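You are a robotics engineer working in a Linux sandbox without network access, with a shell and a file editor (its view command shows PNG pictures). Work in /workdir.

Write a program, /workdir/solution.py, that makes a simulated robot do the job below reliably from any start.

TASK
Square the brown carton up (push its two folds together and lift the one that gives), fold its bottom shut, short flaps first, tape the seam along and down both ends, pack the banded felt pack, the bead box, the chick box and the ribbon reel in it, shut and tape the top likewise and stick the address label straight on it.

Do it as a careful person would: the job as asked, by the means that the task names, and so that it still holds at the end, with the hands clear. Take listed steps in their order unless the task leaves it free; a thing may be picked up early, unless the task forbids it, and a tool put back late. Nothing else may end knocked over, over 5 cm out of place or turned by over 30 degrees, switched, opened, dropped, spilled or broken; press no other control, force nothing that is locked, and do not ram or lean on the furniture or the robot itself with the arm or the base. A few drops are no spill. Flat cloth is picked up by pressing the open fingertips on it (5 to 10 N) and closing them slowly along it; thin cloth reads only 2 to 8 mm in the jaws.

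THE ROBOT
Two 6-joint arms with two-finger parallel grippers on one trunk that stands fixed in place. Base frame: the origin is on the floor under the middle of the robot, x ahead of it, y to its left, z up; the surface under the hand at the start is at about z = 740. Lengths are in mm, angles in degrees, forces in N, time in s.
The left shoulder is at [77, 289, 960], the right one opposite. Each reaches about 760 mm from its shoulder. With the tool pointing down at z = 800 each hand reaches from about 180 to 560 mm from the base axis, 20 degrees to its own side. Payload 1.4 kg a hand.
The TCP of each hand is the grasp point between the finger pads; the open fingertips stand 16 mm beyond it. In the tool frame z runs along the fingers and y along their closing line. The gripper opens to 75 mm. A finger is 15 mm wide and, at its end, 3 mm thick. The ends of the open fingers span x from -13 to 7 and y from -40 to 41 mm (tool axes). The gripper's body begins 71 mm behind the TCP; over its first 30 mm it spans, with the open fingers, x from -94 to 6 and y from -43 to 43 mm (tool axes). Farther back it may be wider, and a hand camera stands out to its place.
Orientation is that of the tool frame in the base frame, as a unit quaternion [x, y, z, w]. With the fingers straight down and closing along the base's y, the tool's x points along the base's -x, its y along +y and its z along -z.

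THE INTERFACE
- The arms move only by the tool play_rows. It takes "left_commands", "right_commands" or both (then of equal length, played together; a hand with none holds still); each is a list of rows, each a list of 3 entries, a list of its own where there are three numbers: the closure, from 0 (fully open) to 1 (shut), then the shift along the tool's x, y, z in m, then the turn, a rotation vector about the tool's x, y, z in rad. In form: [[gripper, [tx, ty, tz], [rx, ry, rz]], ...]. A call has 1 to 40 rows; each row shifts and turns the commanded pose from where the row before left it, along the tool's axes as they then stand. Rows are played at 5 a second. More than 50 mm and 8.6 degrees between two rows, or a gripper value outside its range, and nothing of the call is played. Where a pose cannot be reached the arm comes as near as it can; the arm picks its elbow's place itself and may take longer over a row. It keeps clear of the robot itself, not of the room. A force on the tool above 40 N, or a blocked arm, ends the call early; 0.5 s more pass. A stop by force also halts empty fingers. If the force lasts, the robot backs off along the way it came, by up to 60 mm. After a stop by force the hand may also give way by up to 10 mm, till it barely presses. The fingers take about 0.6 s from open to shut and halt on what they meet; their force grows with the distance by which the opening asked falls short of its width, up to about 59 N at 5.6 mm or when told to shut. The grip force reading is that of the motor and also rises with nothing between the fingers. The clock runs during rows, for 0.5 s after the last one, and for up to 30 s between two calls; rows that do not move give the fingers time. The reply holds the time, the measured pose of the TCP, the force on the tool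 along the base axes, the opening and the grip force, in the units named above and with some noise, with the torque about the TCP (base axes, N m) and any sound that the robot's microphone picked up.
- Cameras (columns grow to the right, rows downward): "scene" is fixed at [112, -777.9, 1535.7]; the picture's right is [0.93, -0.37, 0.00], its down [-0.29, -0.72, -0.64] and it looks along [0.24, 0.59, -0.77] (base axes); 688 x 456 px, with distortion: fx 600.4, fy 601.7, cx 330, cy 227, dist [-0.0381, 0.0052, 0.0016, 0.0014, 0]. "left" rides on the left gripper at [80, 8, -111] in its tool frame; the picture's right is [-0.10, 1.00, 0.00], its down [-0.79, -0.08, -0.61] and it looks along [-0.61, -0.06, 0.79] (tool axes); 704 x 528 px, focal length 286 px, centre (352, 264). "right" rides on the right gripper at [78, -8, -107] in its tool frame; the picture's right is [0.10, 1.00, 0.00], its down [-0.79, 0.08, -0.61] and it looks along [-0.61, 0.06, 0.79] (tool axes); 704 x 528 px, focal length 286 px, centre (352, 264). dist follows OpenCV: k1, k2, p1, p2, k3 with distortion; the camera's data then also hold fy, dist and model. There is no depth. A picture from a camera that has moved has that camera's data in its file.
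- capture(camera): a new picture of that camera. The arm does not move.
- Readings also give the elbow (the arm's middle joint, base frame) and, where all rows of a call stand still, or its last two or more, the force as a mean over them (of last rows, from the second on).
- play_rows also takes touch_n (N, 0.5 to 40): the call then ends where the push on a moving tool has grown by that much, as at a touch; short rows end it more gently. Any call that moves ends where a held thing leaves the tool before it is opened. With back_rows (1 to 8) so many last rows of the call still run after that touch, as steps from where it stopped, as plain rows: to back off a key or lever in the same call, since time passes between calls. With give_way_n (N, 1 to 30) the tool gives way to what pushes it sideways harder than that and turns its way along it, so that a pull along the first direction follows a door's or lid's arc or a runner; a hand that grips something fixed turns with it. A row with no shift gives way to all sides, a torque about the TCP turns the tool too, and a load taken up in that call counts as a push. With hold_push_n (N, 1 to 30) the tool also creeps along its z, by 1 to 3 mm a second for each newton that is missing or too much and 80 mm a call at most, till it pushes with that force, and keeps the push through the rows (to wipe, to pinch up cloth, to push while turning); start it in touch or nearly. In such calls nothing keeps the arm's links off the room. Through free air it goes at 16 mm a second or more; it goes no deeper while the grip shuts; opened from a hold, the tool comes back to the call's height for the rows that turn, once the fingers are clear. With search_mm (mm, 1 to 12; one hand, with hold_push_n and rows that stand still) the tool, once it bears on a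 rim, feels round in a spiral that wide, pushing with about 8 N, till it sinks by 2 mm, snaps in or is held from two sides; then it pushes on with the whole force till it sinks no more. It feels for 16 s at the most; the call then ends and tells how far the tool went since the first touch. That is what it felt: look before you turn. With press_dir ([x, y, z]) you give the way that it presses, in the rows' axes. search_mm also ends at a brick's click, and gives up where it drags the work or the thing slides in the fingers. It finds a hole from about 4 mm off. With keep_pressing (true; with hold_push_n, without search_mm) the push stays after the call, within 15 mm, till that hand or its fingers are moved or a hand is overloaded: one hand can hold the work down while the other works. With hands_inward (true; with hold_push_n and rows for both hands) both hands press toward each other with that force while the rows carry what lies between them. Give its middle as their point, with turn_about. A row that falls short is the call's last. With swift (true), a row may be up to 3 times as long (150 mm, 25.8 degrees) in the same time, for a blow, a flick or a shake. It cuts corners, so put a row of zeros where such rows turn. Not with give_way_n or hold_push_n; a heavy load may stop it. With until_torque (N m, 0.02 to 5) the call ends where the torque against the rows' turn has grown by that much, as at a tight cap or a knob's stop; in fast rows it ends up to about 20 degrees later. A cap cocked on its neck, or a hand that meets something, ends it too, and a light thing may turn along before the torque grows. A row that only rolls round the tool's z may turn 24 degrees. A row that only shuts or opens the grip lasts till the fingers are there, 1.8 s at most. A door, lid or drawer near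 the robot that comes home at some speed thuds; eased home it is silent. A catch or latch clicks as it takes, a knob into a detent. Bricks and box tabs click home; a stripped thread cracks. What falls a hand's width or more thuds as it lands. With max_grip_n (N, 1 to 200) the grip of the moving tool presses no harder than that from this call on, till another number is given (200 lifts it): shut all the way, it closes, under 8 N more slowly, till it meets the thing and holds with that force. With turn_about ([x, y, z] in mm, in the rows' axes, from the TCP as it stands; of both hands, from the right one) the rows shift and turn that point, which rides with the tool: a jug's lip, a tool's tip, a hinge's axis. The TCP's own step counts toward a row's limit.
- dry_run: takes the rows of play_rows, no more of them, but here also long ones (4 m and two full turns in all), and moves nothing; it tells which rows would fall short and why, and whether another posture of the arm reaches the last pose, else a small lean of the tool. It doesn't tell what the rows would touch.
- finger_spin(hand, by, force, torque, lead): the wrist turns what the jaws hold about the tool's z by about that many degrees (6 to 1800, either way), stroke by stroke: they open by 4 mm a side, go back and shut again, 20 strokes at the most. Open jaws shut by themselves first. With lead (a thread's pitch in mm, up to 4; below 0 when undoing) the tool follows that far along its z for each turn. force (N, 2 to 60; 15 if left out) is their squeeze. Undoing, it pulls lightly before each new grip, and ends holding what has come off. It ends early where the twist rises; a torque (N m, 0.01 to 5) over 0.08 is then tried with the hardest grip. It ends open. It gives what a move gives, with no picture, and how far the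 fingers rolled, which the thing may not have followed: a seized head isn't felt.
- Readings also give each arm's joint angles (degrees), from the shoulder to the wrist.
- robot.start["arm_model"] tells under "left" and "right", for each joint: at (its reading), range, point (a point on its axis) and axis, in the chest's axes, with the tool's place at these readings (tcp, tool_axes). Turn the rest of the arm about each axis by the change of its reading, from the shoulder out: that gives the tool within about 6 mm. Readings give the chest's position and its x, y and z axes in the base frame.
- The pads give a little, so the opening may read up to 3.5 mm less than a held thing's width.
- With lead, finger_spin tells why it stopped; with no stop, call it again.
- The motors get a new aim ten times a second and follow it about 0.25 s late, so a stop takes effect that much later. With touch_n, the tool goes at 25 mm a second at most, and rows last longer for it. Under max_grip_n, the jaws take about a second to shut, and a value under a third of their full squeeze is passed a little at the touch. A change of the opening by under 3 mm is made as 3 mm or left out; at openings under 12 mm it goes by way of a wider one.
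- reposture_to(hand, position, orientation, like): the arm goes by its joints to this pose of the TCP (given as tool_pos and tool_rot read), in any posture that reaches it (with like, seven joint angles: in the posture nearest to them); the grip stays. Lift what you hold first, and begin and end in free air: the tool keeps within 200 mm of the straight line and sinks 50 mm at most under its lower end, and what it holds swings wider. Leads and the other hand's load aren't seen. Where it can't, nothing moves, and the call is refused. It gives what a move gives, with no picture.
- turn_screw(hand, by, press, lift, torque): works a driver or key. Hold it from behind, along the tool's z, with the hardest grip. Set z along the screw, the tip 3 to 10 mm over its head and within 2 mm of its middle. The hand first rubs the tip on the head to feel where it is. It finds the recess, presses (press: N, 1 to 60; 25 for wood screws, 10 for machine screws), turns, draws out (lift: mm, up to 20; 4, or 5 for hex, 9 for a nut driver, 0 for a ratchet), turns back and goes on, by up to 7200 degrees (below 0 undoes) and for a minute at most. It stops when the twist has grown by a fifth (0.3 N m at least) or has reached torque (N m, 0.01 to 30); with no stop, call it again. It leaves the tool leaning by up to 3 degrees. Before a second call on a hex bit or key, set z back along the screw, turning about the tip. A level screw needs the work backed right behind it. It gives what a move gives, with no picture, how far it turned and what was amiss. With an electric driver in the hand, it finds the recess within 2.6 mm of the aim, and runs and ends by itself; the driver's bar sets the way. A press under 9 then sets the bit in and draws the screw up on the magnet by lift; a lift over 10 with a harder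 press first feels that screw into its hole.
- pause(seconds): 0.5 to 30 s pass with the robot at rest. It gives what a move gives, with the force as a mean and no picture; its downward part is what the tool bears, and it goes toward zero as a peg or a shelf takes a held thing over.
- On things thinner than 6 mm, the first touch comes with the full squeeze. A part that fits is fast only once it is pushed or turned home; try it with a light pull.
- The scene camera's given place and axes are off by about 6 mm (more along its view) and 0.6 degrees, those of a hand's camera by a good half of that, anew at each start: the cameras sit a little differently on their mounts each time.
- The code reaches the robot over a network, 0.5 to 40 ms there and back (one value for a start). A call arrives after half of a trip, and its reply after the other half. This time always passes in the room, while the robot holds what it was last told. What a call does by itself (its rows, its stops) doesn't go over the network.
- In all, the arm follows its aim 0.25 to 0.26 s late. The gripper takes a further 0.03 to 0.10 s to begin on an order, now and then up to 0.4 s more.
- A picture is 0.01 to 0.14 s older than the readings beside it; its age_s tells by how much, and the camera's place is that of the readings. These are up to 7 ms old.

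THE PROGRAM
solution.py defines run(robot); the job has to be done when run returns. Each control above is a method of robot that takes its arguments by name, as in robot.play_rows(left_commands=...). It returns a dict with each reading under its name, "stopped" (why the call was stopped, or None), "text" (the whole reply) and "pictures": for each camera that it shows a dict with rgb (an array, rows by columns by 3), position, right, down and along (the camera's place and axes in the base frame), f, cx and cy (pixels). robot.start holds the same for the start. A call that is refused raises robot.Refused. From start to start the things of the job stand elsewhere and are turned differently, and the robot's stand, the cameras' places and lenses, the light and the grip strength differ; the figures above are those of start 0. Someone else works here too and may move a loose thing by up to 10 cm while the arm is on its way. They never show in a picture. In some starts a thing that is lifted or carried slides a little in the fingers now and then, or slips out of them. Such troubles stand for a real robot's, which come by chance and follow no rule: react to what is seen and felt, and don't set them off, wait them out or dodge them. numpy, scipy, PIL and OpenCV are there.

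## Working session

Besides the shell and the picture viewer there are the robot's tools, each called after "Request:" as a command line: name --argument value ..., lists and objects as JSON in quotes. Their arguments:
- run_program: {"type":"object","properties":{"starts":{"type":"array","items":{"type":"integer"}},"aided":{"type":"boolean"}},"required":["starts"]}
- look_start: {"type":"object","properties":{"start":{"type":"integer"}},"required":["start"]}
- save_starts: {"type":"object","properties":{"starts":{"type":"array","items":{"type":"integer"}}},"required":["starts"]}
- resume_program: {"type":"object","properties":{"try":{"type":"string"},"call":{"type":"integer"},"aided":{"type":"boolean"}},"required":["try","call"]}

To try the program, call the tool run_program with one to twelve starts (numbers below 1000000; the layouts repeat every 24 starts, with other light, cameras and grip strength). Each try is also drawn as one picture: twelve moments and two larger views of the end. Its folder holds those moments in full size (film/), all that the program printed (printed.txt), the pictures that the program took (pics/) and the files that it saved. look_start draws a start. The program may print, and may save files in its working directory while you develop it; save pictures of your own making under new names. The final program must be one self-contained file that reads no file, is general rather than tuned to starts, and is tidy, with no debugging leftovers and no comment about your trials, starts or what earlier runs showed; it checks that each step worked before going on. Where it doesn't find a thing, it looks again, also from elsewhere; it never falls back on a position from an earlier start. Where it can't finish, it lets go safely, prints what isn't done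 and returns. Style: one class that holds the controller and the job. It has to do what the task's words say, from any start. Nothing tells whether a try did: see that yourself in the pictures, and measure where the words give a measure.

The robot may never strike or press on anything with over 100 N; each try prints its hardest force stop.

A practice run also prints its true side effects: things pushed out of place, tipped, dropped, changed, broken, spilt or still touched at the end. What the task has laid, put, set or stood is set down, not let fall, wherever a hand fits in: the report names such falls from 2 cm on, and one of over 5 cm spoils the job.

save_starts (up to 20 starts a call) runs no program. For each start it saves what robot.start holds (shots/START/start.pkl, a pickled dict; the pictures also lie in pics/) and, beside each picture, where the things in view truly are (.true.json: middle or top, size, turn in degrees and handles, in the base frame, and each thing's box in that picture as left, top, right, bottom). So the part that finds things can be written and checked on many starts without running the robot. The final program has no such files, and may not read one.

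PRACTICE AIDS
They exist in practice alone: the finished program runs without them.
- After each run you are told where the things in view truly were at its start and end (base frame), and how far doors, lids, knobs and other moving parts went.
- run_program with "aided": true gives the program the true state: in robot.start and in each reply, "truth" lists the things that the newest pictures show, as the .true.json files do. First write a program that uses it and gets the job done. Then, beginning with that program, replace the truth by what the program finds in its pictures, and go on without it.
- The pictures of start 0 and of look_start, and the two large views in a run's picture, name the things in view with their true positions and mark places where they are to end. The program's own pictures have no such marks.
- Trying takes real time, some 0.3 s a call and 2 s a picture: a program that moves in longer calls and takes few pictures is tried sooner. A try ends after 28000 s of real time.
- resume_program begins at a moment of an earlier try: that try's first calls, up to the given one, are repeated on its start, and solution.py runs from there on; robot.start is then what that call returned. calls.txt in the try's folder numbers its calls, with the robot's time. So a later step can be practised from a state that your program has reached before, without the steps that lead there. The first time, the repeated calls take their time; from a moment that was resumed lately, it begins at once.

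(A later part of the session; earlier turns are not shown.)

View /workdir/runs/146_start306/film.png

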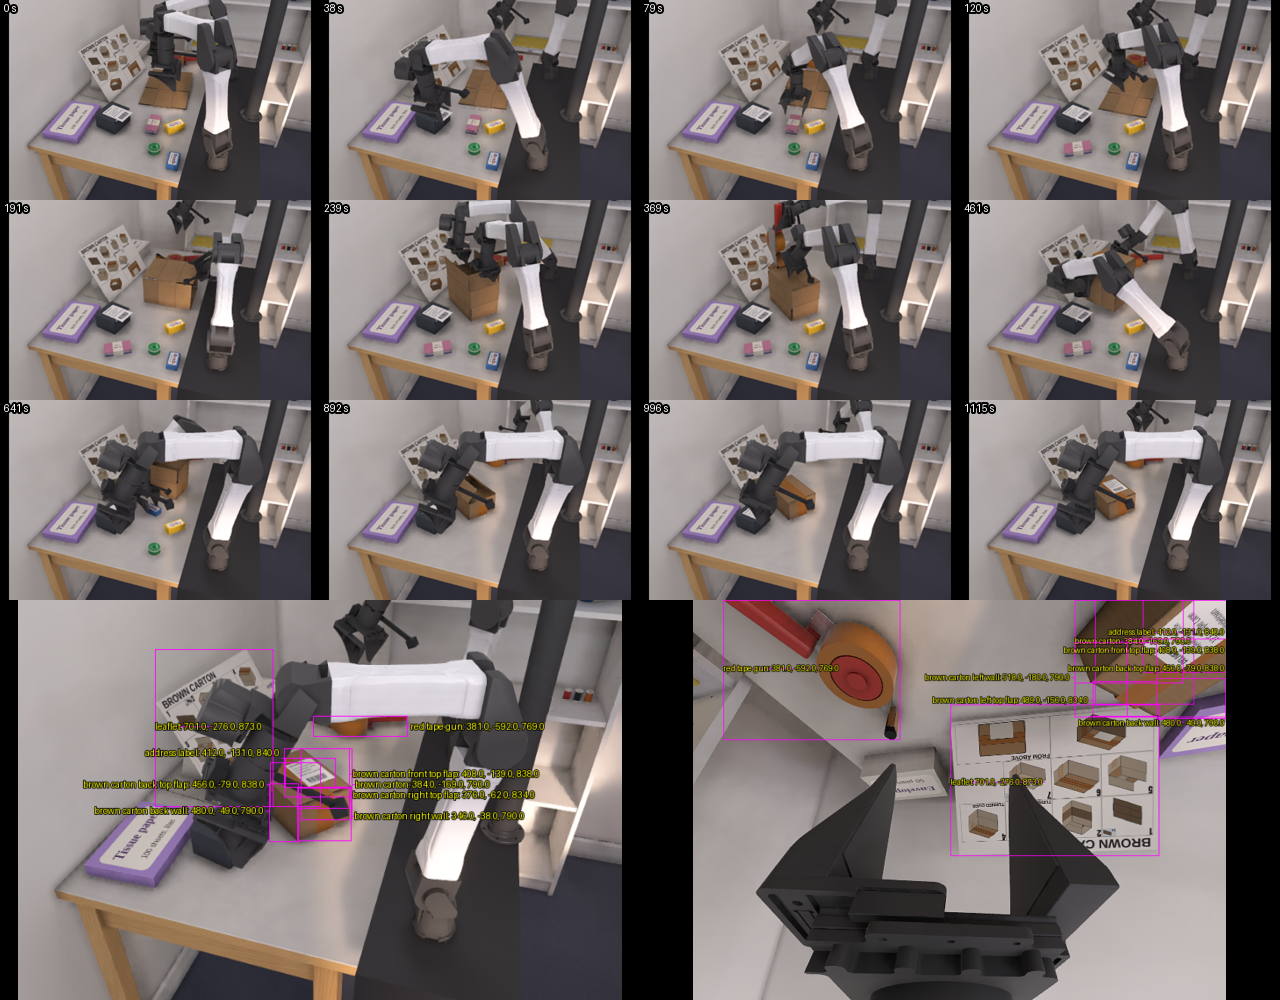

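Request:
run_program --starts '[264,265,266,267,268,269,270,271,272,273,274,275]'

```text
start 264: the program ran to its end; ended at 1615 s after 921 calls; force stops 0; side effects: none; picture: runs/147_start264/film.png
truly, at the start (base frame, mm): brown carton middle [300.0, -190.0, 742.0], turned -86.0 degrees; banded felt pack middle [349.0, 176.0, 753.0], turned -172.0 degrees; brown carton inside top [258.0, -193.0, 818.0], turned -86.0 degrees; bead box middle [233.0, 40.0, 754.0], turned -6.0 degrees; chick box middle [382.0, 21.0, 757.0], turned -13.0 degrees; ribbon reel middle [187.0, 201.0, 752.0], turned 100.0 degrees; address label middle [488.0, 105.0, 815.0], turned -90.0 degrees; brown carton left wall middle [297.0, -155.0, 748.0], turned to 2.0 degrees (shut 90.0, open 0.0); brown carton left bottom flap middle [215.0, -160.0, 748.0], turned to 0.0 degrees (shut 90.0, open 0.0); brown carton left top flap middle [380.0, -149.0, 748.0], turned to 0.0 degrees (shut 90.0, open 0.0); label feeder middle [514.0, 105.0, 777.0], turned -90.0 degrees; brown carton front bottom flap middle [214.0, -196.0, 742.0], turned to 0.0 degrees (shut 90.0, open 0.0); brown carton front top flap middle [386.0, -184.0, 742.0], turned to 0.0 degrees (shut 90.0, open 0.0); brown carton back wall middle [310.0, -340.0, 751.0], turned to 178.0 degrees (shut 90.0, open 0.0); brown carton back bottom flap middle [223.0, -345.0, 751.0], turned to 0.0 degrees (shut 90.0, open 0.0); brown carton back top flap middle [396.0, -334.0, 751.0], turned to 0.0 degrees (shut 90.0, open 0.0)
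truly, at the end (base frame, mm): brown carton middle [385.0, -163.0, 790.0], turned 139.0 degrees; address label middle [488.0, 105.0, 815.0], turned -90.0 degrees; red tape gun middle [420.0, -541.0, 767.0], turned 109.0 degrees; brown carton front top flap middle [410.0, -134.0, 838.0], turned to 90.3 degrees (shut 90.0, open 0.0); brown carton left top flap middle [487.0, -153.0, 834.0], turned to 90.0 degrees (shut 90.0, open 0.0); brown carton left wall middle [517.0, -176.0, 790.0], turned to 87.6 degrees (shut 90.0, open 0.0); brown carton back top flap middle [456.0, -72.0, 838.0], turned to 90.3 degrees (shut 90.0, open 0.0); brown carton right top flap middle [378.0, -54.0, 834.0], turned to 90.4 degrees (shut 90.0, open 0.0); label feeder middle [514.0, 105.0, 777.0], turned -90.0 degrees
truly, parts that move: brown carton left wall turns from 90 (shut) to 0 (open) degrees: 2 at the start, 2 to 135 on the way, 87.6 at the end; brown carton left bottom flap turns from 90 (shut) to 0 (open) degrees: 0 at the start, 0 to 147.1 on the way, 89.7 at the end; brown carton left top flap turns from 90 (shut) to 0 (open) degrees: 0 at the start, -15.1 to 145.6 on the way, 90 at the end; brown carton front bottom flap turns from 90 (shut) to 0 (open) degrees: 0 at the start, -2.2 to 90.3 on the way, 90 at the end; brown carton front top flap turns from 90 (shut) to 0 (open) degrees: 0 at the start, -0.1 to 90.4 on the way, 90.3 at the end; brown carton back wall turns from 90 (shut) to 0 (open) degrees: 178 at the start, 45 to 178 on the way, 92.4 at the end; brown carton back bottom flap turns from 90 (shut) to 0 (open) degrees: 0 at the start, -17.2 to 90.1 on the way, 90 at the end; brown carton back top flap turns from 90 (shut) to 0 (open) degrees: 0 at the start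, 0 to 90.3 on the way, 90.3 at the end
Trouble while trying to tape the top: the gun has slipped out of the fingers.
Trouble while trying to turn the tape gun to the hand: the gun can't be found as it should be.
Trouble while trying to turn the tape gun to the hand: the gun can't be found as it should be.
Trouble while trying to turn the tape gun to the hand: the gun can't be found as it should be.
Trouble while trying to turn the tape gun to the hand: the gun can't be found as it should be.
Giving up: Stuck('6 attempts to turn the tape gun to the hand have failed'). Not done: tape the top; put the tape gun back; stick the label on; take the hands away.

start 265: the program ran to its end; ended at 1246 s after 697 calls; force stops 0; side effects: none; picture: runs/147_start265/film.png
truly, at the start (base frame, mm): brown carton middle [433.0, -105.0, 742.0], turned -90.0 degrees; banded felt pack middle [288.0, 242.0, 753.0], turned 80.0 degrees; brown carton inside top [391.0, -105.0, 818.0], turned -90.0 degrees; bead box middle [372.0, 131.0, 754.0], turned 160.0 degrees; chick box middle [629.0, 25.0, 757.0], turned 136.0 degrees; ribbon reel middle [415.0, 279.0, 752.0], turned 103.0 degrees; address label middle [588.0, 155.0, 815.0], turned -90.0 degrees; brown carton left bottom flap middle [351.0, -70.0, 748.0], turned to 0.0 degrees (shut 90.0, open 0.0); brown carton front bottom flap middle [347.0, -105.0, 742.0], turned to 0.0 degrees (shut 90.0, open 0.0); brown carton left wall middle [433.0, -70.0, 748.0], turned to 2.0 degrees (shut 90.0, open 0.0); brown carton back bottom flap middle [347.0, -255.0, 751.0], turned to 0.0 degrees (shut 90.0, open 0.0); brown carton back wall middle [433.0, -255.0, 751.0], turned to 178.0 degrees (shut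 90.0, open 0.0); brown carton left top flap middle [515.0, -70.0, 748.0], turned to 0.0 degrees (shut 90.0, open 0.0); brown carton front top flap middle [519.0, -105.0, 742.0], turned to 0.0 degrees (shut 90.0, open 0.0); brown carton back top flap middle [519.0, -255.0, 751.0], turned to 0.0 degrees (shut 90.0, open 0.0); label feeder middle [614.0, 155.0, 777.0], turned -90.0 degrees
truly, at the end (base frame, mm): brown carton middle [366.0, -162.0, 790.0], turned 137.0 degrees; address label middle [399.0, -125.0, 840.0], turned -133.0 degrees; red tape gun middle [465.0, -521.0, 769.0], turned 5.0 degrees; brown carton front top flap middle [392.0, -135.0, 838.0], turned to 90.3 degrees (shut 90.0, open 0.0); brown carton left top flap middle [469.0, -156.0, 834.0], turned to 91.0 degrees (shut 90.0, open 0.0); brown carton left wall middle [498.0, -181.0, 790.0], turned to 87.5 degrees (shut 90.0, open 0.0); brown carton back top flap middle [441.0, -74.0, 838.0], turned to 90.2 degrees (shut 90.0, open 0.0); brown carton right top flap middle [364.0, -53.0, 833.0], turned to 91.9 degrees (shut 90.0, open 0.0)
truly, parts that move: brown carton left bottom flap turns from 90 (shut) to 0 (open) degrees: 0 at the start, 0 to 148.7 on the way, 89.7 at the end; brown carton front bottom flap turns from 90 (shut) to 0 (open) degrees: 0 at the start, -2 to 90.3 on the way, 90 at the end; brown carton left wall turns from 90 (shut) to 0 (open) degrees: 2 at the start, 2 to 135 on the way, 87.5 at the end; brown carton back bottom flap turns from 90 (shut) to 0 (open) degrees: 0 at the start, -18.6 to 90.3 on the way, 89.9 at the end; brown carton back wall turns from 90 (shut) to 0 (open) degrees: 178 at the start, 45 to 178 on the way, 92.5 at the end; brown carton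 left top flap turns from 90 (shut) to 0 (open) degrees: 0 at the start, -12.8 to 150.1 on the way, 91 at the end; brown carton front top flap turns from 90 (shut) to 0 (open) degrees: 0 at the start, -0.3 to 90.4 on the way, 90.3 at the end; brown carton back top flap turns from 90 (shut) to 0 (open) degrees: 0 at the start, 0 to 90.4 on the way, 90.2 at the end
Trouble while trying to tape the bottom: the tape didn't come all the way.
Trouble while trying to pack the chick box: the chick box isn't between the fingers.
Trouble while trying to pack the chick box: the chick box isn't between the fingers.
The carton is packed, taped and labelled.

start 266: the program ran to its end; ended at 1171 s after 634 calls; force stops 0; side effects: none; picture: runs/147_start266/film.png
truly, at the start (base frame, mm): brown carton middle [355.0, -129.0, 742.0], turned -76.0 degrees; banded felt pack middle [403.0, 106.0, 753.0], turned -8.0 degrees; brown carton inside top [314.0, -139.0, 818.0], turned -76.0 degrees; bead box middle [389.0, 236.0, 754.0], turned -91.0 degrees; chick box middle [563.0, -53.0, 757.0], turned -10.0 degrees; ribbon reel middle [288.0, 113.0, 752.0], turned 78.0 degrees; address label middle [555.0, 149.0, 815.0], turned -106.0 degrees; brown carton back wall middle [391.0, -275.0, 751.0], turned to 178.0 degrees (shut 90.0, open 0.0); brown carton front bottom flap middle [271.0, -150.0, 742.0], turned to 0.0 degrees (shut 90.0, open 0.0); brown carton back bottom flap middle [307.0, -296.0, 751.0], turned to 0.0 degrees (shut 90.0, open 0.0); brown carton left wall middle [347.0, -95.0, 748.0], turned to 2.0 degrees (shut 90.0, open 0.0); brown carton left bottom flap middle [267.0, -115.0, 748.0], turned to 0.0 degrees (shut 90.0, open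 0.0); brown carton right wall middle [399.0, -309.0, 744.0], turned to 2.0 degrees (shut 90.0, open 0.0); brown carton right bottom flap middle [319.0, -329.0, 744.0], turned to -0.0 degrees (shut 90.0, open 0.0); brown carton front top flap middle [439.0, -109.0, 742.0], turned to 0.0 degrees (shut 90.0, open 0.0); brown carton back top flap middle [475.0, -254.0, 751.0], turned to 0.0 degrees (shut 90.0, open 0.0)
truly, at the end (base frame, mm): brown carton middle [372.0, -171.0, 790.0], turned 138.0 degrees; address label middle [403.0, -132.0, 840.0], turned -131.0 degrees; red tape gun middle [478.0, -529.0, 769.0], turned 29.0 degrees; brown carton front top flap middle [397.0, -142.0, 838.0], turned to 90.2 degrees (shut 90.0, open 0.0); brown carton left top flap middle [475.0, -161.0, 834.0], turned to 89.9 degrees (shut 90.0, open 0.0); brown carton left wall middle [504.0, -185.0, 790.0], turned to 87.5 degrees (shut 90.0, open 0.0); brown carton back top flap middle [444.0, -80.0, 838.0], turned to 90.1 degrees (shut 90.0, open 0.0); brown carton right top flap middle [367.0, -61.0, 834.0], turned to 90.4 degrees (shut 90.0, open 0.0)
truly, parts that move: brown carton back wall turns from 90 (shut) to 0 (open) degrees: 178 at the start, 45 to 178 on the way, 92.5 at the end; brown carton front bottom flap turns from 90 (shut) to 0 (open) degrees: 0 at the start, -3.1 to 90.3 on the way, 90 at the end; brown carton back bottom flap turns from 90 (shut) to 0 (open) degrees: 0 at the start, -19.6 to 90.3 on the way, 90 at the end; brown carton left wall turns from 90 (shut) to 0 (open) degrees: 2 at the start, 2 to 135 on the way, 87.5 at the end; brown carton left bottom flap turns from 90 (shut) to 0 (open) degrees: 0 at the start, 0 to 147.9 on the way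, 89.7 at the end; brown carton right wall turns from 90 (shut) to 0 (open) degrees: 2 at the start, 2 to 135 on the way, 87.5 at the end; brown carton right bottom flap turns from 90 (shut) to 0 (open) degrees: -0 at the start, -0 to 145.6 on the way, 89.7 at the end; brown carton front top flap turns from 90 (shut) to 0 (open) degrees: 0 at the start, -0.4 to 90.4 on the way, 90.2 at the end
Trouble while trying to pack the chick box: the carton isn't where it was.
The carton is packed, taped and labelled.

start 267: the program ran to its end; ended at 1328 s after 709 calls; force stops 0; side effects: none; picture: runs/147_start267/film.png
truly, at the start (base frame, mm): banded felt pack middle [374.0, 183.0, 753.0], turned 85.0 degrees; brown carton inside top [409.0, -212.0, 818.0], turned -178.0 degrees; bead box middle [194.0, 177.0, 754.0], turned 4.0 degrees; chick box middle [331.0, -30.0, 757.0], turned 91.0 degrees; ribbon reel middle [252.0, -7.0, 752.0], turned 90.0 degrees; address label middle [488.0, 55.0, 815.0], turned -90.0 degrees; brown carton back wall middle [260.0, -258.0, 751.0], turned to 178.0 degrees (shut 90.0, open 0.0); brown carton back top flap middle [263.0, -344.0, 751.0], turned to 0.0 degrees (shut 90.0, open 0.0); brown carton front top flap middle [413.0, -340.0, 742.0], turned to 0.0 degrees (shut 90.0, open 0.0); brown carton left wall middle [445.0, -253.0, 748.0], turned to 2.0 degrees (shut 90.0, open 0.0); brown carton left top flap middle [448.0, -335.0, 748.0], turned to 0.0 degrees (shut 90.0, open 0.0); brown carton back bottom flap middle [258.0, -172.0, 751.0], turned to 0.0 degrees (shut 90.0, open 0.0); brown carton front bottom flap middle [408.0, -167.0, 742.0], turned to 0.0 degrees (shut 90.0, open 0.0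); brown carton left bottom flap middle [443.0, -170.0, 748.0], turned to 0.0 degrees (shut 90.0, open 0.0); brown carton right bottom flap middle [223.0, -177.0, 744.0], turned to -0.0 degrees (shut 90.0, open 0.0); label feeder middle [514.0, 55.0, 777.0], turned -90.0 degrees
truly, at the end (base frame, mm): brown carton middle [376.0, -211.0, 790.0], turned 141.0 degrees; address label middle [406.0, -173.0, 840.0], turned -128.0 degrees; brown carton front top flap middle [400.0, -181.0, 838.0], turned to 90.2 degrees (shut 90.0, open 0.0); brown carton left top flap middle [482.0, -197.0, 834.0], turned to 89.9 degrees (shut 90.0, open 0.0); brown carton left wall middle [511.0, -221.0, 790.0], turned to 89.8 degrees (shut 90.0, open 0.0); red tape gun middle [361.0, -625.0, 769.0], turned 6.0 degrees; brown carton right top flap middle [367.0, -105.0, 834.0], turned to 90.1 degrees (shut 90.0, open 0.0); brown carton back top flap middle [448.0, -121.0, 838.0], turned to 90.0 degrees (shut 90.0, open 0.0); brown carton right wall middle [337.0, -81.0, 790.0], turned to 89.8 degrees (shut 90.0, open 0.0); brown carton back wall middle [472.0, -91.0, 790.0], turned to 90.2 degrees (shut 90.0, open 0.0); leaflet middle [727.0, -320.0, 873.0], turned -90.0 degrees
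truly, parts that move: brown carton back wall turns from 90 (shut) to 0 (open) degrees: 178 at the start, 45 to 178 on the way, 90.2 at the end; brown carton back top flap turns from 90 (shut) to 0 (open) degrees: 0 at the start, 0 to 90.1 on the way, 90 at the end; brown carton front top flap turns from 90 (shut) to 0 (open) degrees: 0 at the start, -0.8 to 90.3 on the way, 90.2 at the end; brown carton left wall turns from 90 (shut) to 0 (open) degrees: 2 at the start, 2 to 135 on the way, 89.8 at the end; brown carton left top flap turns from 90 (shut) to 0 (open) degrees: 0 at the start, -11.7 to 145.6 on the way, 89.9 at the end; brown carton back bottom flap turns from 90 (shut) to 0 (open) degrees: 0 at the start, -16.2 to 90.3 on the way, 89.9 at the end; brown carton front bottom flap turns from 90 (shut) to 0 (open) degrees: 0 at the start, -2 to 90.3 on the way, 90 at the end; brown carton left bottom flap turns from 90 (shut) to 0 (open) degrees: 0 at the start, 0 to 148 on the way, 89.7 at the end
Trouble while trying to tape the bottom: the tape didn't come all the way.
The carton is packed, taped and labelled.

start 268: the program ran to its end; ended at 1209 s after 651 calls; force stops 0; side effects: none; picture: runs/147_start268/film.png
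truly, at the start (base frame, mm): brown carton middle [422.0, -153.0, 742.0], turned -99.0 degrees; banded felt pack middle [489.0, 286.0, 753.0], turned -27.0 degrees; brown carton inside top [380.0, -147.0, 818.0], turned -99.0 degrees; bead box middle [314.0, 62.0, 754.0], turned 156.0 degrees; chick box middle [478.0, 135.0, 757.0], turned -107.0 degrees; ribbon reel middle [326.0, 317.0, 752.0], turned -111.0 degrees; address label middle [611.0, 87.0, 815.0], turned -117.0 degrees; brown carton left bottom flap middle [346.0, -106.0, 748.0], turned to 0.0 degrees (shut 90.0, open 0.0); brown carton front bottom flap middle [337.0, -140.0, 742.0], turned to 0.0 degrees (shut 90.0, open 0.0); brown carton left wall middle [427.0, -119.0, 748.0], turned to 2.0 degrees (shut 90.0, open 0.0); brown carton back bottom flap middle [313.0, -288.0, 751.0], turned to 0.0 degrees (shut 90.0, open 0.0); brown carton back wall middle [398.0, -301.0, 751.0], turned to 178.0 degrees (shut 90.0, open 0.0); brown carton left top flap middle [509.0, -132.0, 748.0], turned to 0.0 degrees (shut 90.0, open 0.0); brown carton right bottom flap middle [311.0, -323.0, 744.0], turned to -0.0 degrees (shut 90.0, open 0.0); brown carton front top flap middle [507.0, -167.0, 742.0], turned to 0.0 degrees (shut 90.0, open 0.0); brown carton right wall middle [392.0, -336.0, 744.0], turned to 2.0 degrees (shut 90.0, open 0.0)
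truly, at the end (base frame, mm): brown carton middle [394.0, -148.0, 790.0], turned 135.0 degrees; address label middle [427.0, -113.0, 840.0], turned -137.0 degrees; brown carton front top flap middle [421.0, -121.0, 838.0], turned to 90.2 degrees (shut 90.0, open 0.0); brown carton left top flap middle [498.0, -146.0, 834.0], turned to 89.9 degrees (shut 90.0, open 0.0); red tape gun middle [545.0, -556.0, 769.0], turned 18.0 degrees; brown carton left wall middle [526.0, -172.0, 790.0], turned to 88.1 degrees (shut 90.0, open 0.0); brown carton back top flap middle [473.0, -64.0, 838.0], turned to 90.0 degrees (shut 90.0, open 0.0); brown carton right top flap middle [396.0, -39.0, 834.0], turned to 90.5 degrees (shut 90.0, open 0.0)
truly, parts that move: brown carton left bottom flap turns from 90 (shut) to 0 (open) degrees: 0 at the start, 0 to 149.2 on the way, 89.7 at the end; brown carton front bottom flap turns from 90 (shut) to 0 (open) degrees: 0 at the start, 0 to 90.4 on the way, 89.9 at the end; brown carton left wall turns from 90 (shut) to 0 (open) degrees: 2 at the start, 2 to 135 on the way, 88.1 at the end; brown carton back bottom flap turns from 90 (shut) to 0 (open) degrees: 0 at the start, -16.4 to 90.3 on the way, 89.9 at the end; brown carton back wall turns from 90 (shut) to 0 (open) degrees: 178 at the start, 45 to 178 on the way, 91.9 at the end; brown carton left top flap turns from 90 (shut) to 0 (open) degrees: 0 at the start, -12.6 to 147.4 on the way, 89.9 at the end; brown carton right bottom flap turns from 90 (shut) to 0 (open) degrees: -0 at the start, -0 to 150.7 on the way, 89.7 at the end; brown carton front top flap turns from 90 (shut) to 0 (open) degrees: 0 at the start, 0 to 90.4 on the way, 90.2 at the end
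Trouble while trying to tape the bottom: the gun has slipped out of the fingers.
Trouble while trying to fold the top's long flaps: the carton isn't where it was.
The carton is packed, taped and labelled.

start 269: the program ran to its end; ended at 1094 s after 595 calls; force stops 0; side effects: none; picture: runs/147_start269/film.png
truly, at the start (base frame, mm): brown carton middle [468.0, -168.0, 742.0], turned -33.0 degrees; banded felt pack middle [499.0, 71.0, 753.0], turned 109.0 degrees; brown carton inside top [445.0, -203.0, 818.0], turned -33.0 degrees; bead box middle [498.0, 181.0, 754.0], turned -4.0 degrees; chick box middle [647.0, -27.0, 757.0], turned 117.0 degrees; ribbon reel middle [402.0, 99.0, 752.0], turned 102.0 degrees; address label middle [651.0, 220.0, 815.0], turned -90.0 degrees; brown carton left bottom flap middle [394.0, -218.0, 748.0], turned to 0.0 degrees (shut 90.0, open 0.0); brown carton front bottom flap middle [421.0, -241.0, 742.0], turned to 0.0 degrees (shut 90.0, open 0.0); brown carton left wall middle [438.0, -149.0, 748.0], turned to 2.0 degrees (shut 90.0, open 0.0); brown carton left top flap middle [483.0, -79.0, 748.0], turned to 0.0 degrees (shut 90.0, open 0.0); brown carton front top flap middle [514.0, -95.0, 742.0], turned to 0.0 degrees (shut 90.0, open 0.0); brown carton back bottom flap middle [548.0, -321.0, 751.0], turned to 0.0 degrees (shut 90.0, open 0.0); brown carton back wall middle [594.0, -249.0, 751.0], turned to 178.0 degrees (shut 90.0, open 0.0); brown carton back top flap middle [641.0, -176.0, 751.0], turned to 0.0 degrees (shut 90.0, open 0.0); red tape gun middle [533.0, -502.0, 769.0], turned -18.0 degrees
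truly, at the end (base frame, mm): brown carton middle [385.0, -164.0, 790.0], turned 139.0 degrees; address label middle [415.0, -127.0, 840.0], turned -132.0 degrees; brown carton front top flap middle [410.0, -135.0, 838.0], turned to 90.2 degrees (shut 90.0, open 0.0); brown carton left top flap middle [488.0, -153.0, 834.0], turned to 89.9 degrees (shut 90.0, open 0.0); red tape gun middle [534.0, -500.0, 769.0], turned -17.0 degrees; brown carton left wall middle [518.0, -177.0, 790.0], turned to 87.8 degrees (shut 90.0, open 0.0); brown carton back top flap middle [457.0, -73.0, 838.0], turned to 90.1 degrees (shut 90.0, open 0.0); brown carton right top flap middle [379.0, -54.0, 833.0], turned to 91.7 degrees (shut 90.0, open 0.0)
truly, parts that move: brown carton left bottom flap turns from 90 (shut) to 0 (open) degrees: 0 at the start, 0 to 149 on the way, 89.7 at the end; brown carton front bottom flap turns from 90 (shut) to 0 (open) degrees: 0 at the start, -1.8 to 90.3 on the way, 89.9 at the end; brown carton left wall turns from 90 (shut) to 0 (open) degrees: 2 at the start, 2 to 135 on the way, 87.8 at the end; brown carton left top flap turns from 90 (shut) to 0 (open) degrees: 0 at the start, -14.2 to 147 on the way, 89.9 at the end; brown carton front top flap turns from 90 (shut) to 0 (open) degrees: 0 at the start, -0.1 to 90.4 on the way, 90.2 at the end; brown carton back bottom flap turns from 90 (shut) to 0 (open) degrees: 0 at the start, -19 to 90.3 on the way, 89.9 at the end; brown carton back wall turns from 90 (shut) to 0 (open) degrees: 178 at the start, 45 to 178 on the way, 92.2 at the end; brown carton back top flap turns from 90 (shut) to 0 (open) degrees: 0 at the start, -0.7 to 90.3 on the way, 90.1 at the end
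The carton is packed, taped and labelled.

start 270: the program ran to its end; ended at 1202 s after 661 calls; force stops 0; side effects: none; picture: runs/147_start270/film.png
truly, at the start (base frame, mm): brown carton middle [526.0, -149.0, 742.0], turned -84.0 degrees; banded felt pack middle [492.0, 219.0, 753.0], turned -100.0 degrees; brown carton inside top [484.0, -154.0, 818.0], turned -84.0 degrees; bead box middle [328.0, 162.0, 754.0], turned 57.0 degrees; chick box middle [436.0, 37.0, 757.0], turned -113.0 degrees; ribbon reel middle [327.0, 1.0, 752.0], turned -147.0 degrees; address label middle [613.0, 117.0, 815.0], turned -108.0 degrees; brown carton front bottom flap middle [440.0, -159.0, 742.0], turned to 0.0 degrees (shut 90.0, open 0.0); brown carton left bottom flap middle [440.0, -123.0, 748.0], turned to 0.0 degrees (shut 90.0, open 0.0); brown carton back bottom flap middle [456.0, -308.0, 751.0], turned to 0.0 degrees (shut 90.0, open 0.0); brown carton left wall middle [522.0, -114.0, 748.0], turned to 2.0 degrees (shut 90.0, open 0.0); brown carton back wall middle [542.0, -298.0, 751.0], turned to 178.0 degrees (shut 90.0, open 0.0); brown carton left top flap middle [604.0, -105.0, 748.0], turned to 0.0 degrees (shut 90.0, open 0.0); brown carton front top flap middle [611.0, -140.0, 742.0], turned to 0.0 degrees (shut 90.0, open 0.0); brown carton back top flap middle [628.0, -289.0, 751.0], turned to 0.0 degrees (shut 90.0, open 0.0)
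truly, at the end (base frame, mm): brown carton middle [384.0, -172.0, 790.0], turned 141.0 degrees; address label middle [415.0, -137.0, 840.0], turned -130.0 degrees; brown carton front top flap middle [409.0, -143.0, 838.0], turned to 90.2 degrees (shut 90.0, open 0.0); brown carton left top flap middle [489.0, -159.0, 834.0], turned to 90.4 degrees (shut 90.0, open 0.0); brown carton left wall middle [519.0, -183.0, 790.0], turned to 89.1 degrees (shut 90.0, open 0.0); red tape gun middle [539.0, -549.0, 769.0], turned -6.0 degrees; brown carton back top flap middle [456.0, -82.0, 838.0], turned to 90.0 degrees (shut 90.0, open 0.0); brown carton right top flap middle [376.0, -65.0, 834.0], turned to 90.4 degrees (shut 90.0, open 0.0); brown carton right wall middle [346.0, -41.0, 790.0], turned to 89.1 degrees (shut 90.0, open 0.0)
truly, parts that move: brown carton front bottom flap turns from 90 (shut) to 0 (open) degrees: 0 at the start, -2.3 to 90.4 on the way, 90 at the end; brown carton left bottom flap turns from 90 (shut) to 0 (open) degrees: 0 at the start, 0 to 149.4 on the way, 89.7 at the end; brown carton back bottom flap turns from 90 (shut) to 0 (open) degrees: 0 at the start, -15.6 to 90.3 on the way, 90 at the end; brown carton left wall turns from 90 (shut) to 0 (open) degrees: 2 at the start, 2 to 135 on the way, 89.1 at the end; brown carton back wall turns from 90 (shut) to 0 (open) degrees: 178 at the start, 45 to 178 on the way, 90.9 at the end; brown carton left top flap turns from 90 (shut) to 0 (open) degrees: 0 at the start, -13.4 to 149.1 on the way, 90.4 at the end; brown carton front top flap turns from 90 (shut) to 0 (open) degrees: 0 at the start, 0 to 90.4 on the way, 90.2 at the end; brown carton back top flap turns from 90 (shut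) to 0 (open) degrees: 0 at the start, 0 to 90.2 on the way, 90 at the end
Trouble while trying to pack the felt pack: the felt pack isn't between the fingers.
The carton is packed, taped and labelled.

start 271: the program ran to its end; ended at 1041 s after 562 calls; force stops 0; side effects: none; picture: runs/147_start271/film.png
truly, at the start (base frame, mm): brown carton middle [371.0, -190.0, 742.0], turned -67.0 degrees; banded felt pack middle [409.0, 217.0, 753.0], turned 163.0 degrees; brown carton inside top [333.0, -206.0, 818.0], turned -67.0 degrees; bead box middle [338.0, 60.0, 754.0], turned -82.0 degrees; chick box middle [555.0, 160.0, 757.0], turned -20.0 degrees; ribbon reel middle [438.0, 53.0, 752.0], turned 87.0 degrees; address label middle [630.0, 37.0, 815.0], turned -92.0 degrees; brown carton front bottom flap middle [292.0, -223.0, 742.0], turned to 0.0 degrees (shut 90.0, open 0.0); brown carton left bottom flap middle [282.0, -189.0, 748.0], turned to 0.0 degrees (shut 90.0, open 0.0); brown carton left wall middle [358.0, -157.0, 748.0], turned to 2.0 degrees (shut 90.0, open 0.0); brown carton back bottom flap middle [350.0, -361.0, 751.0], turned to 0.0 degrees (shut 90.0, open 0.0); brown carton back wall middle [430.0, -328.0, 751.0], turned to 178.0 degrees (shut 90.0, open 0.0); brown carton left top flap middle [434.0, -125.0, 748.0], turned to 0.0 degrees (shut 90.0, open 0.0); brown carton front top flap middle [451.0, -156.0, 742.0], turned to 0.0 degrees (shut 90.0, open 0.0); brown carton back top flap middle [509.0, -294.0, 751.0], turned to 0.0 degrees (shut 90.0, open 0.0); red tape gun middle [488.0, -510.0, 769.0], turned 3.0 degrees
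truly, at the end (base frame, mm): brown carton middle [375.0, -178.0, 790.0], turned 142.0 degrees; address label middle [406.0, -142.0, 840.0], turned -129.0 degrees; brown carton front top flap middle [399.0, -148.0, 838.0], turned to 90.3 degrees (shut 90.0, open 0.0); red tape gun middle [485.0, -515.0, 769.0], turned 4.0 degrees; brown carton left top flap middle [482.0, -163.0, 834.0], turned to 91.0 degrees (shut 90.0, open 0.0); brown carton left wall middle [512.0, -187.0, 790.0], turned to 90.8 degrees (shut 90.0, open 0.0); brown carton back top flap middle [448.0, -88.0, 838.0], turned to 90.0 degrees (shut 90.0, open 0.0); brown carton right top flap middle [365.0, -74.0, 833.0], turned to 91.7 degrees (shut 90.0, open 0.0); brown carton right wall middle [335.0, -50.0, 790.0], turned to 90.8 degrees (shut 90.0, open 0.0); brown carton back wall middle [471.0, -58.0, 790.0], turned to 89.2 degrees (shut 90.0, open 0.0)
truly, parts that move: brown carton front bottom flap turns from 90 (shut) to 0 (open) degrees: 0 at the start, -0.6 to 90.3 on the way, 89.9 at the end; brown carton left bottom flap turns from 90 (shut) to 0 (open) degrees: 0 at the start, 0 to 150.2 on the way, 89.7 at the end; brown carton left wall turns from 90 (shut) to 0 (open) degrees: 2 at the start, 2 to 135 on the way, 90.8 at the end; brown carton back bottom flap turns from 90 (shut) to 0 (open) degrees: 0 at the start, -16.8 to 90.2 on the way, 89.9 at the end; brown carton back wall turns from 90 (shut) to 0 (open) degrees: 178 at the start, 45 to 178 on the way, 89.2 at the end; brown carton left top flap turns from 90 (shut) to 0 (open) degrees: 0 at the start, -8.1 to 149.9 on the way, 91 at the end; brown carton front top flap turns from 90 (shut) to 0 (open) degrees: 0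 at the start, -0.1 to 90.4 on the way, 90.3 at the end; brown carton back top flap turns from 90 (shut) to 0 (open) degrees: 0 at the start, -0.1 to 90.2 on the way, 90 at the end
The carton is packed, taped and labelled.

start 272: the program ran to its end; ended at 1178 s after 655 calls; force stops 0; side effects: none; picture: runs/147_start272/film.png
truly, at the start (base frame, mm): brown carton middle [389.0, -260.0, 742.0], turned -116.0 degrees; banded felt pack middle [285.0, 208.0, 753.0], turned 165.0 degrees; brown carton inside top [351.0, -241.0, 818.0], turned -116.0 degrees; bead box middle [245.0, 56.0, 754.0], turned -61.0 degrees; chick box middle [441.0, 57.0, 757.0], turned -123.0 degrees; ribbon reel middle [299.0, -43.0, 752.0], turned 27.0 degrees; address label middle [562.0, 138.0, 815.0], turned -115.0 degrees; brown carton left bottom flap middle [331.0, -192.0, 748.0], turned to 0.0 degrees (shut 90.0, open 0.0); brown carton front bottom flap middle [312.0, -222.0, 742.0], turned to 0.0 degrees (shut 90.0, open 0.0); brown carton left wall middle [405.0, -229.0, 748.0], turned to 2.0 degrees (shut 90.0, open 0.0); brown carton back bottom flap middle [245.0, -356.0, 751.0], turned to 0.0 degrees (shut 90.0, open 0.0); label feeder middle [586.0, 127.0, 777.0], turned -115.0 degrees; brown carton back wall middle [322.0, -394.0, 751.0], turned to 178.0 degrees (shut 90.0, open 0.0); brown carton right bottom flap middle [233.0, -389.0, 744.0], turned to -0.0 degrees (shut 90.0, open 0.0); brown carton left top flap middle [479.0, -265.0, 748.0], turned to 0.0 degrees (shut 90.0, open 0.0); brown carton front top flap middle [466.0, -299.0, 742.0], turned to 0.0 degrees (shut 90.0, open 0.0)
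truly, at the end (base frame, mm): brown carton middle [393.0, -168.0, 790.0], turned 138.0 degrees; address label middle [421.0, -129.0, 840.0], turned -131.0 degrees; brown carton front top flap middle [418.0, -139.0, 838.0], turned to 90.2 degrees (shut 90.0, open 0.0); brown carton left top flap middle [497.0, -159.0, 834.0], turned to 89.9 degrees (shut 90.0, open 0.0); red tape gun middle [457.0, -588.0, 769.0], turned 7.0 degrees; brown carton left wall middle [526.0, -183.0, 790.0], turned to 88.1 degrees (shut 90.0, open 0.0); brown carton back top flap middle [466.0, -78.0, 838.0], turned to 90.1 degrees (shut 90.0, open 0.0); brown carton right top flap middle [388.0, -59.0, 834.0], turned to 90.7 degrees (shut 90.0, open 0.0); brown carton right wall middle [359.0, -34.0, 790.0], turned to 88.1 degrees (shut 90.0, open 0.0)
truly, parts that move: brown carton left bottom flap turns from 90 (shut) to 0 (open) degrees: 0 at the start, 0 to 146.1 on the way, 89.7 at the end; brown carton front bottom flap turns from 90 (shut) to 0 (open) degrees: 0 at the start, -1.7 to 90.3 on the way, 90 at the end; brown carton left wall turns from 90 (shut) to 0 (open) degrees: 2 at the start, 2 to 135 on the way, 88.1 at the end; brown carton back bottom flap turns from 90 (shut) to 0 (open) degrees: 0 at the start, -19.2 to 90.3 on the way, 90 at the end; brown carton back wall turns from 90 (shut) to 0 (open) degrees: 178 at the start, 45 to 178 on the way, 91.9 at the end; brown carton right bottom flap turns from 90 (shut) to 0 (open) degrees: -0 at the start, -0 to 146.5 on the way, 89.7 at the end; brown carton left top flap turns from 90 (shut) to 0 (open) degrees: 0 at the start, -13.8 to 145.3 on the way, 89.9 at the end; brown carton front top flap turns from 90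 (shut) to 0 (open) degrees: 0 at the start, 0 to 90.4 on the way, 90.2 at the end
Trouble while trying to pack the bead box: the bead box isn't between the fingers.
Trouble while trying to pack the ribbon reel: the ribbon reel isn't between the fingers.
The carton is packed, taped and labelled.

start 273: the program ran to its end; ended at 2071 s after 1225 calls; force stops 1, the hardest at 40 N; side effects: none; picture: runs/147_start273/film.png
truly, at the start (base frame, mm): brown carton middle [424.0, -143.0, 742.0], turned -112.0 degrees; banded felt pack middle [430.0, 159.0, 753.0], turned 39.0 degrees; brown carton inside top [385.0, -127.0, 818.0], turned -112.0 degrees; bead box middle [307.0, 66.0, 754.0], turned 129.0 degrees; chick box middle [303.0, 190.0, 757.0], turned 21.0 degrees; ribbon reel middle [516.0, 45.0, 752.0], turned 161.0 degrees; address label middle [556.0, 169.0, 815.0], turned -101.0 degrees; brown carton back bottom flap middle [288.0, -249.0, 751.0], turned to 0.0 degrees (shut 90.0, open 0.0); brown carton front bottom flap middle [344.0, -110.0, 742.0], turned to 0.0 degrees (shut 90.0, open 0.0); brown carton left bottom flap middle [361.0, -79.0, 748.0], turned to 0.0 degrees (shut 90.0, open 0.0); brown carton right bottom flap middle [279.0, -284.0, 744.0], turned to -0.0 degrees (shut 90.0, open 0.0); brown carton back wall middle [368.0, -282.0, 751.0], turned to 178.0 degrees (shut 90.0, open 0.0); brown carton left wall middle [437.0, -110.0, 748.0], turned to 2.0 degrees (shut 90.0, open 0.0); brown carton right wall middle [355.0, -314.0, 744.0], turned to 2.0 degrees (shut 90.0, open 0.0); brown carton back top flap middle [448.0, -314.0, 751.0], turned to 0.0 degrees (shut 90.0, open 0.0); brown carton front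 top flap middle [504.0, -175.0, 742.0], turned to 0.0 degrees (shut 90.0, open 0.0)
truly, at the end (base frame, mm): brown carton middle [394.0, -197.0, 790.0], turned 145.0 degrees; bead box middle [447.0, -114.0, 807.0], turned -124.0 degrees; address label middle [556.0, 169.0, 815.0], turned -101.0 degrees; brown carton front top flap middle [416.0, -165.0, 838.0], turned to 89.4 degrees (shut 90.0, open 0.0); brown carton left top flap middle [496.0, -176.0, 833.0], turned to 91.1 degrees (shut 90.0, open 0.0); brown carton left wall middle [528.0, -197.0, 790.0], turned to 88.3 degrees (shut 90.0, open 0.0); brown carton right top flap middle [377.0, -89.0, 834.0], turned to 90.2 degrees (shut 90.0, open 0.0); brown carton back top flap middle [457.0, -100.0, 844.0], turned to 81.4 degrees (shut 90.0, open 0.0); brown carton right wall middle [345.0, -68.0, 790.0], turned to 88.3 degrees (shut 90.0, open 0.0); red tape gun middle [665.0, -424.0, 769.0], turned 106.0 degrees; brown carton right bottom flap middle [377.0, -89.0, 745.0], turned to 89.6 degrees (shut 90.0, open 0.0); brown carton back wall middle [479.0, -69.0, 790.0], turned to 91.7 degrees (shut 90.0, open 0.0); label feeder middle [582.0, 164.0, 777.0], turned -101.0 degrees
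truly, parts that move: brown carton back bottom flap turns from 90 (shut) to 0 (open) degrees: 0 at the start, -17.8 to 90.2 on the way, 90 at the end; brown carton front bottom flap turns from 90 (shut) to 0 (open) degrees: 0 at the start, -1.7 to 90.3 on the way, 90 at the end; brown carton left bottom flap turns from 90 (shut) to 0 (open) degrees: 0 at the start, 0 to 147.6 on the way, 89.6 at the end; brown carton right bottom flap turns from 90 (shut) to 0 (open) degrees: -0 at the start, -0 to 144.9 on the way, 89.6 at the end; brown carton back wall turns from 90 (shut) to 0 (open) degrees: 178 at the start, 45 to 178 on the way, 91.7 at the end; brown carton left wall turns from 90 (shut) to 0 (open) degrees: 2 at the start, 2 to 135 on the way, 88.3 at the end; brown carton right wall turns from 90 (shut) to 0 (open) degrees: 2 at the start, 2 to 135 on the way, 88.3 at the end; brown carton back top flap turns from 90 (shut) to 0 (open) degrees: 0 at the start, 0 to 89.9 on the way, 81.4 at the end
Trouble while trying to tape the bottom: the tape doesn't hold the seam.
Trouble while trying to tape the bottom: the gun has slipped out of the fingers.
Trouble while trying to turn the tape gun to the hand: the fingers missed the tape gun's handle.
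Trouble while trying to turn the tape gun to the hand: the fingers missed the tape gun's handle.
Trouble while trying to pack the felt pack: the carton isn't where it was.
Trouble while trying to pack the felt pack: the carton isn't where it was.
Trouble while trying to pack the felt pack: the carton isn't where it was.
Trouble while trying to pack the chick box: the chick box has slipped out of the fingers.
Trouble while trying to take the tape gun: the gun has slipped out of the fingers.
Trouble while trying to tape the top: the tape didn't come all the way.
Trouble while trying to tape the top: the gun has slipped out of the fingers.
Trouble while trying to take the tape gun: the tape gun has slid in the fingers.
Trouble while trying to tape the top: the tape didn't come all the way.
Trouble while trying to tape the top: the tape didn't come all the way.
Trouble while trying to tape the top: the tape didn't come all the way.
Trouble while trying to tape the top: the gun has slipped out of the fingers.
Giving up: Stuck('6 attempts to tape the top have failed'). Not done: tape the top; put the tape gun back; stick the label on; take the hands away.

start 274: the program ran to its end; ended at 584 s after 352 calls; force stops 0; side effects: none; picture: runs/147_start274/film.png
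truly, at the start (base frame, mm): brown carton middle [374.0, -277.0, 742.0], turned -98.0 degrees; banded felt pack middle [258.0, 103.0, 753.0], turned -178.0 degrees; brown carton inside top [333.0, -271.0, 818.0], turned -98.0 degrees; bead box middle [517.0, -132.0, 754.0], turned 26.0 degrees; chick box middle [393.0, -88.0, 757.0], turned -112.0 degrees; ribbon reel middle [366.0, 30.0, 752.0], turned -42.0 degrees; address label middle [488.0, 5.0, 815.0], turned -90.0 degrees; brown carton left bottom flap middle [297.0, -231.0, 748.0], turned to 0.0 degrees (shut 90.0, open 0.0); brown carton front bottom flap middle [289.0, -265.0, 742.0], turned to 0.0 degrees (shut 90.0, open 0.0); brown carton left wall middle [379.0, -242.0, 748.0], turned to 2.0 degrees (shut 90.0, open 0.0); brown carton back bottom flap middle [269.0, -414.0, 751.0], turned to 0.0 degrees (shut 90.0, open 0.0); brown carton back wall middle [354.0, -425.0, 751.0], turned to 178.0 degrees (shut 90.0, open 0.0); brown carton left top flap middle [461.0, -253.0, 748.0], turned to 0.0 degrees (shut 90.0, open 0.0); brown carton front top flap middle [460.0, -288.0, 742.0], turned to 0.0 degrees (shut 90.0, open 0.0); brown carton back top flap middle [440.0, -437.0, 751.0], turned to 0.0 degrees (shut 90.0, open 0.0); label feeder middle [514.0, 5.0, 777.0], turned -90.0 degrees
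truly, at the end (base frame, mm): brown carton middle [350.0, -170.0, 742.0], turned -94.0 degrees; brown carton inside top [308.0, -168.0, 818.0], turned -94.0 degrees; bead box middle [383.0, 136.0, 754.0], turned 90.0 degrees; chick box middle [485.0, 165.0, 757.0], turned -90.0 degrees; ribbon reel middle [304.0, 16.0, 752.0], turned -67.0 degrees; address label middle [488.0, 5.0, 815.0], turned -90.0 degrees; brown carton back wall middle [341.0, -320.0, 751.0], turned to 178.0 degrees (shut 90.0, open 0.0); brown carton back top flap middle [427.0, -325.0, 751.0], turned to 0.5 degrees (shut 90.0, open 0.0); brown carton back bottom flap middle [254.0, -314.0, 751.0], turned to 0.1 degrees (shut 90.0, open 0.0); brown carton front top flap middle [436.0, -176.0, 742.0], turned to 0.1 degrees (shut 90.0, open 0.0); red tape gun middle [367.0, -673.0, 769.0], turned 5.0 degrees; brown carton front bottom flap middle [264.0, -165.0, 742.0], turned to 0.0 degrees (shut 90.0, open 0.0); brown carton left wall middle [352.0, -135.0, 748.0], turned to 2.0 degrees (shut 90.0, open 0.0); brown carton left top flap middle [435.0, -141.0, 748.0], turned to 0.0 degrees (shut 90.0, open 0.0); brown carton left bottom flap middle [270.0, -130.0, 748.0], turned to 0.3 degrees (shut 90.0, open 0.0); leaflet middle [727.0, -370.0, 873.0], turned -90.0 degrees
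truly, parts that move: brown carton left bottom flap turns from 90 (shut) to 0 (open) degrees: 0 at the start, 0 to 0.4 on the way, 0.3 at the end; brown carton front bottom flap turns from 90 (shut) to 0 (open) degrees: 0 at the start, 0 to 0 on the way, 0 at the end; brown carton left wall turns from 90 (shut) to 0 (open) degrees: 2 at the start, 2 to 2.1 on the way, 2 at the end; brown carton back bottom flap turns from 90 (shut) to 0 (open) degrees: 0 at the start, 0 to 0.1 on the way, 0.1 at the end; brown carton back wall turns from 90 (shut) to 0 (open) degrees: 178 at the start, 178 to 178 on the way, 178 at the end; brown carton left top flap turns from 90 (shut) to 0 (open) degrees: 0 at the start, 0 to 0 on the way, 0 at the end; brown carton front top flap turns from 90 (shut) to 0 (open) degrees: 0 at the start, 0 to 0.1 on the way, 0.1 at the end; brown carton back top flap turns from 90 (shut) to 0 (open) degrees: 0 at the start, 0 to 0.5 on the way, 0.5 at the end
Trouble while trying to square the carton up: the carton stays flat.
Trouble while trying to square the carton up: the carton stays flat.
Trouble while trying to square the carton up: the carton stays flat.
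Trouble while trying to move the ribbon reel out of the way: the ribbon reel isn't between the fingers.
Trouble while trying to square the carton up: the carton stays flat.
Trouble while trying to square the carton up: the carton stays flat.
Trouble while trying to square the carton up: the carton stays flat.
Giving up: Stuck('6 attempts to square the carton up have failed'). Not done: square the carton up; stand it bottom up; fold the bottom's short flaps; crease the bottom's short flaps; fold the bottom's long flaps; tape the bottom; lay the carton down; stand it top up; pack the felt pack; pack the bead box; pack the chick box; pack the ribbon reel; choose a place for the packed carton; fold the top's short flaps; crease the top's short flaps; fold the top's long flaps; tape the top; put the tape gun back; stick the label on; take the hands away.

start 275: the program ran to its end; ended at 1166 s after 625 calls; force stops 0; side effects: none; picture: runs/147_start275/film.png
truly, at the start (base frame, mm): brown carton middle [440.0, -248.0, 742.0], turned -7.0 degrees; banded felt pack middle [520.0, 158.0, 753.0], turned -119.0 degrees; brown carton inside top [435.0, -290.0, 818.0], turned -7.0 degrees; bead box middle [511.0, 28.0, 754.0], turned -23.0 degrees; chick box middle [663.0, -40.0, 757.0], turned 34.0 degrees; ribbon reel middle [353.0, 76.0, 752.0], turned -89.0 degrees; address label middle [654.0, 144.0, 815.0], turned -93.0 degrees; brown carton left wall middle [405.0, -244.0, 748.0], turned to 2.0 degrees (shut 90.0, open 0.0); brown carton left bottom flap middle [396.0, -326.0, 748.0], turned to 0.0 degrees (shut 90.0, open 0.0); brown carton left top flap middle [414.0, -162.0, 748.0], turned to 0.0 degrees (shut 90.0, open 0.0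); brown carton front bottom flap middle [430.0, -334.0, 742.0], turned to 0.0 degrees (shut 90.0, open 0.0); brown carton front top flap middle [450.0, -162.0, 742.0], turned to 0.0 degrees (shut 90.0, open 0.0); brown carton back wall middle [589.0, -265.0, 751.0], turned to 178.0 degrees (shut 90.0, open 0.0); brown carton back bottom flap middle [579.0, -351.0, 751.0], turned to 0.0 degrees (shut 90.0, open 0.0); brown carton back top flap middle [599.0, -179.0, 751.0], turned to 0.0 degrees (shut 90.0, open 0.0); brown carton right top flap middle [633.0, -187.0, 744.0], turned to -0.0 degrees (shut 90.0, open 0.0)
truly, at the end (base frame, mm): brown carton middle [397.0, -185.0, 790.0], turned 141.0 degrees; address label middle [431.0, -148.0, 840.0], turned -129.0 degrees; brown carton front top flap middle [421.0, -156.0, 838.0], turned to 90.2 degrees (shut 90.0, open 0.0); brown carton left top flap middle [503.0, -172.0, 834.0], turned to 90.4 degrees (shut 90.0, open 0.0); brown carton left wall middle [532.0, -197.0, 790.0], turned to 90.2 degrees (shut 90.0, open 0.0); red tape gun middle [569.0, -482.0, 769.0], turned 7.0 degrees; brown carton right top flap middle [388.0, -80.0, 834.0], turned to 89.9 degrees (shut 90.0, open 0.0); brown carton back top flap middle [470.0, -96.0, 838.0], turned to 90.1 degrees (shut 90.0, open 0.0); brown carton right wall middle [359.0, -55.0, 790.0], turned to 90.2 degrees (shut 90.0, open 0.0)
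truly, parts that move: brown carton left wall turns from 90 (shut) to 0 (open) degrees: 2 at the start, 2 to 135 on the way, 90.2 at the end; brown carton left bottom flap turns from 90 (shut) to 0 (open) degrees: 0 at the start, 0 to 147.1 on the way, 89.7 at the end; brown carton left top flap turns from 90 (shut) to 0 (open) degrees: 0 at the start, -13 to 149.1 on the way, 90.4 at the end; brown carton front bottom flap turns from 90 (shut) to 0 (open) degrees: 0 at the start, -3 to 90.5 on the way, 90 at the end; brown carton front top flap turns from 90 (shut) to 0 (open) degrees: 0 at the start, 0 to 90.4 on the way, 90.2 at the end; brown carton back wall turns from 90 (shut) to 0 (open) degrees: 178 at the start, 45 to 178 on the way, 89.8 at the end; brown carton back bottom flap turns from 90 (shut) to 0 (open) degrees: 0 at the start, -18.6 to 90.4 on the way, 90 at the end; brown carton back top flap turns from 90 (shut) to 0 (open) degrees: 0 at the start, -0.3 to 90.3 on the way, 90.1 at the end
The carton is packed, taped and labelled.
```

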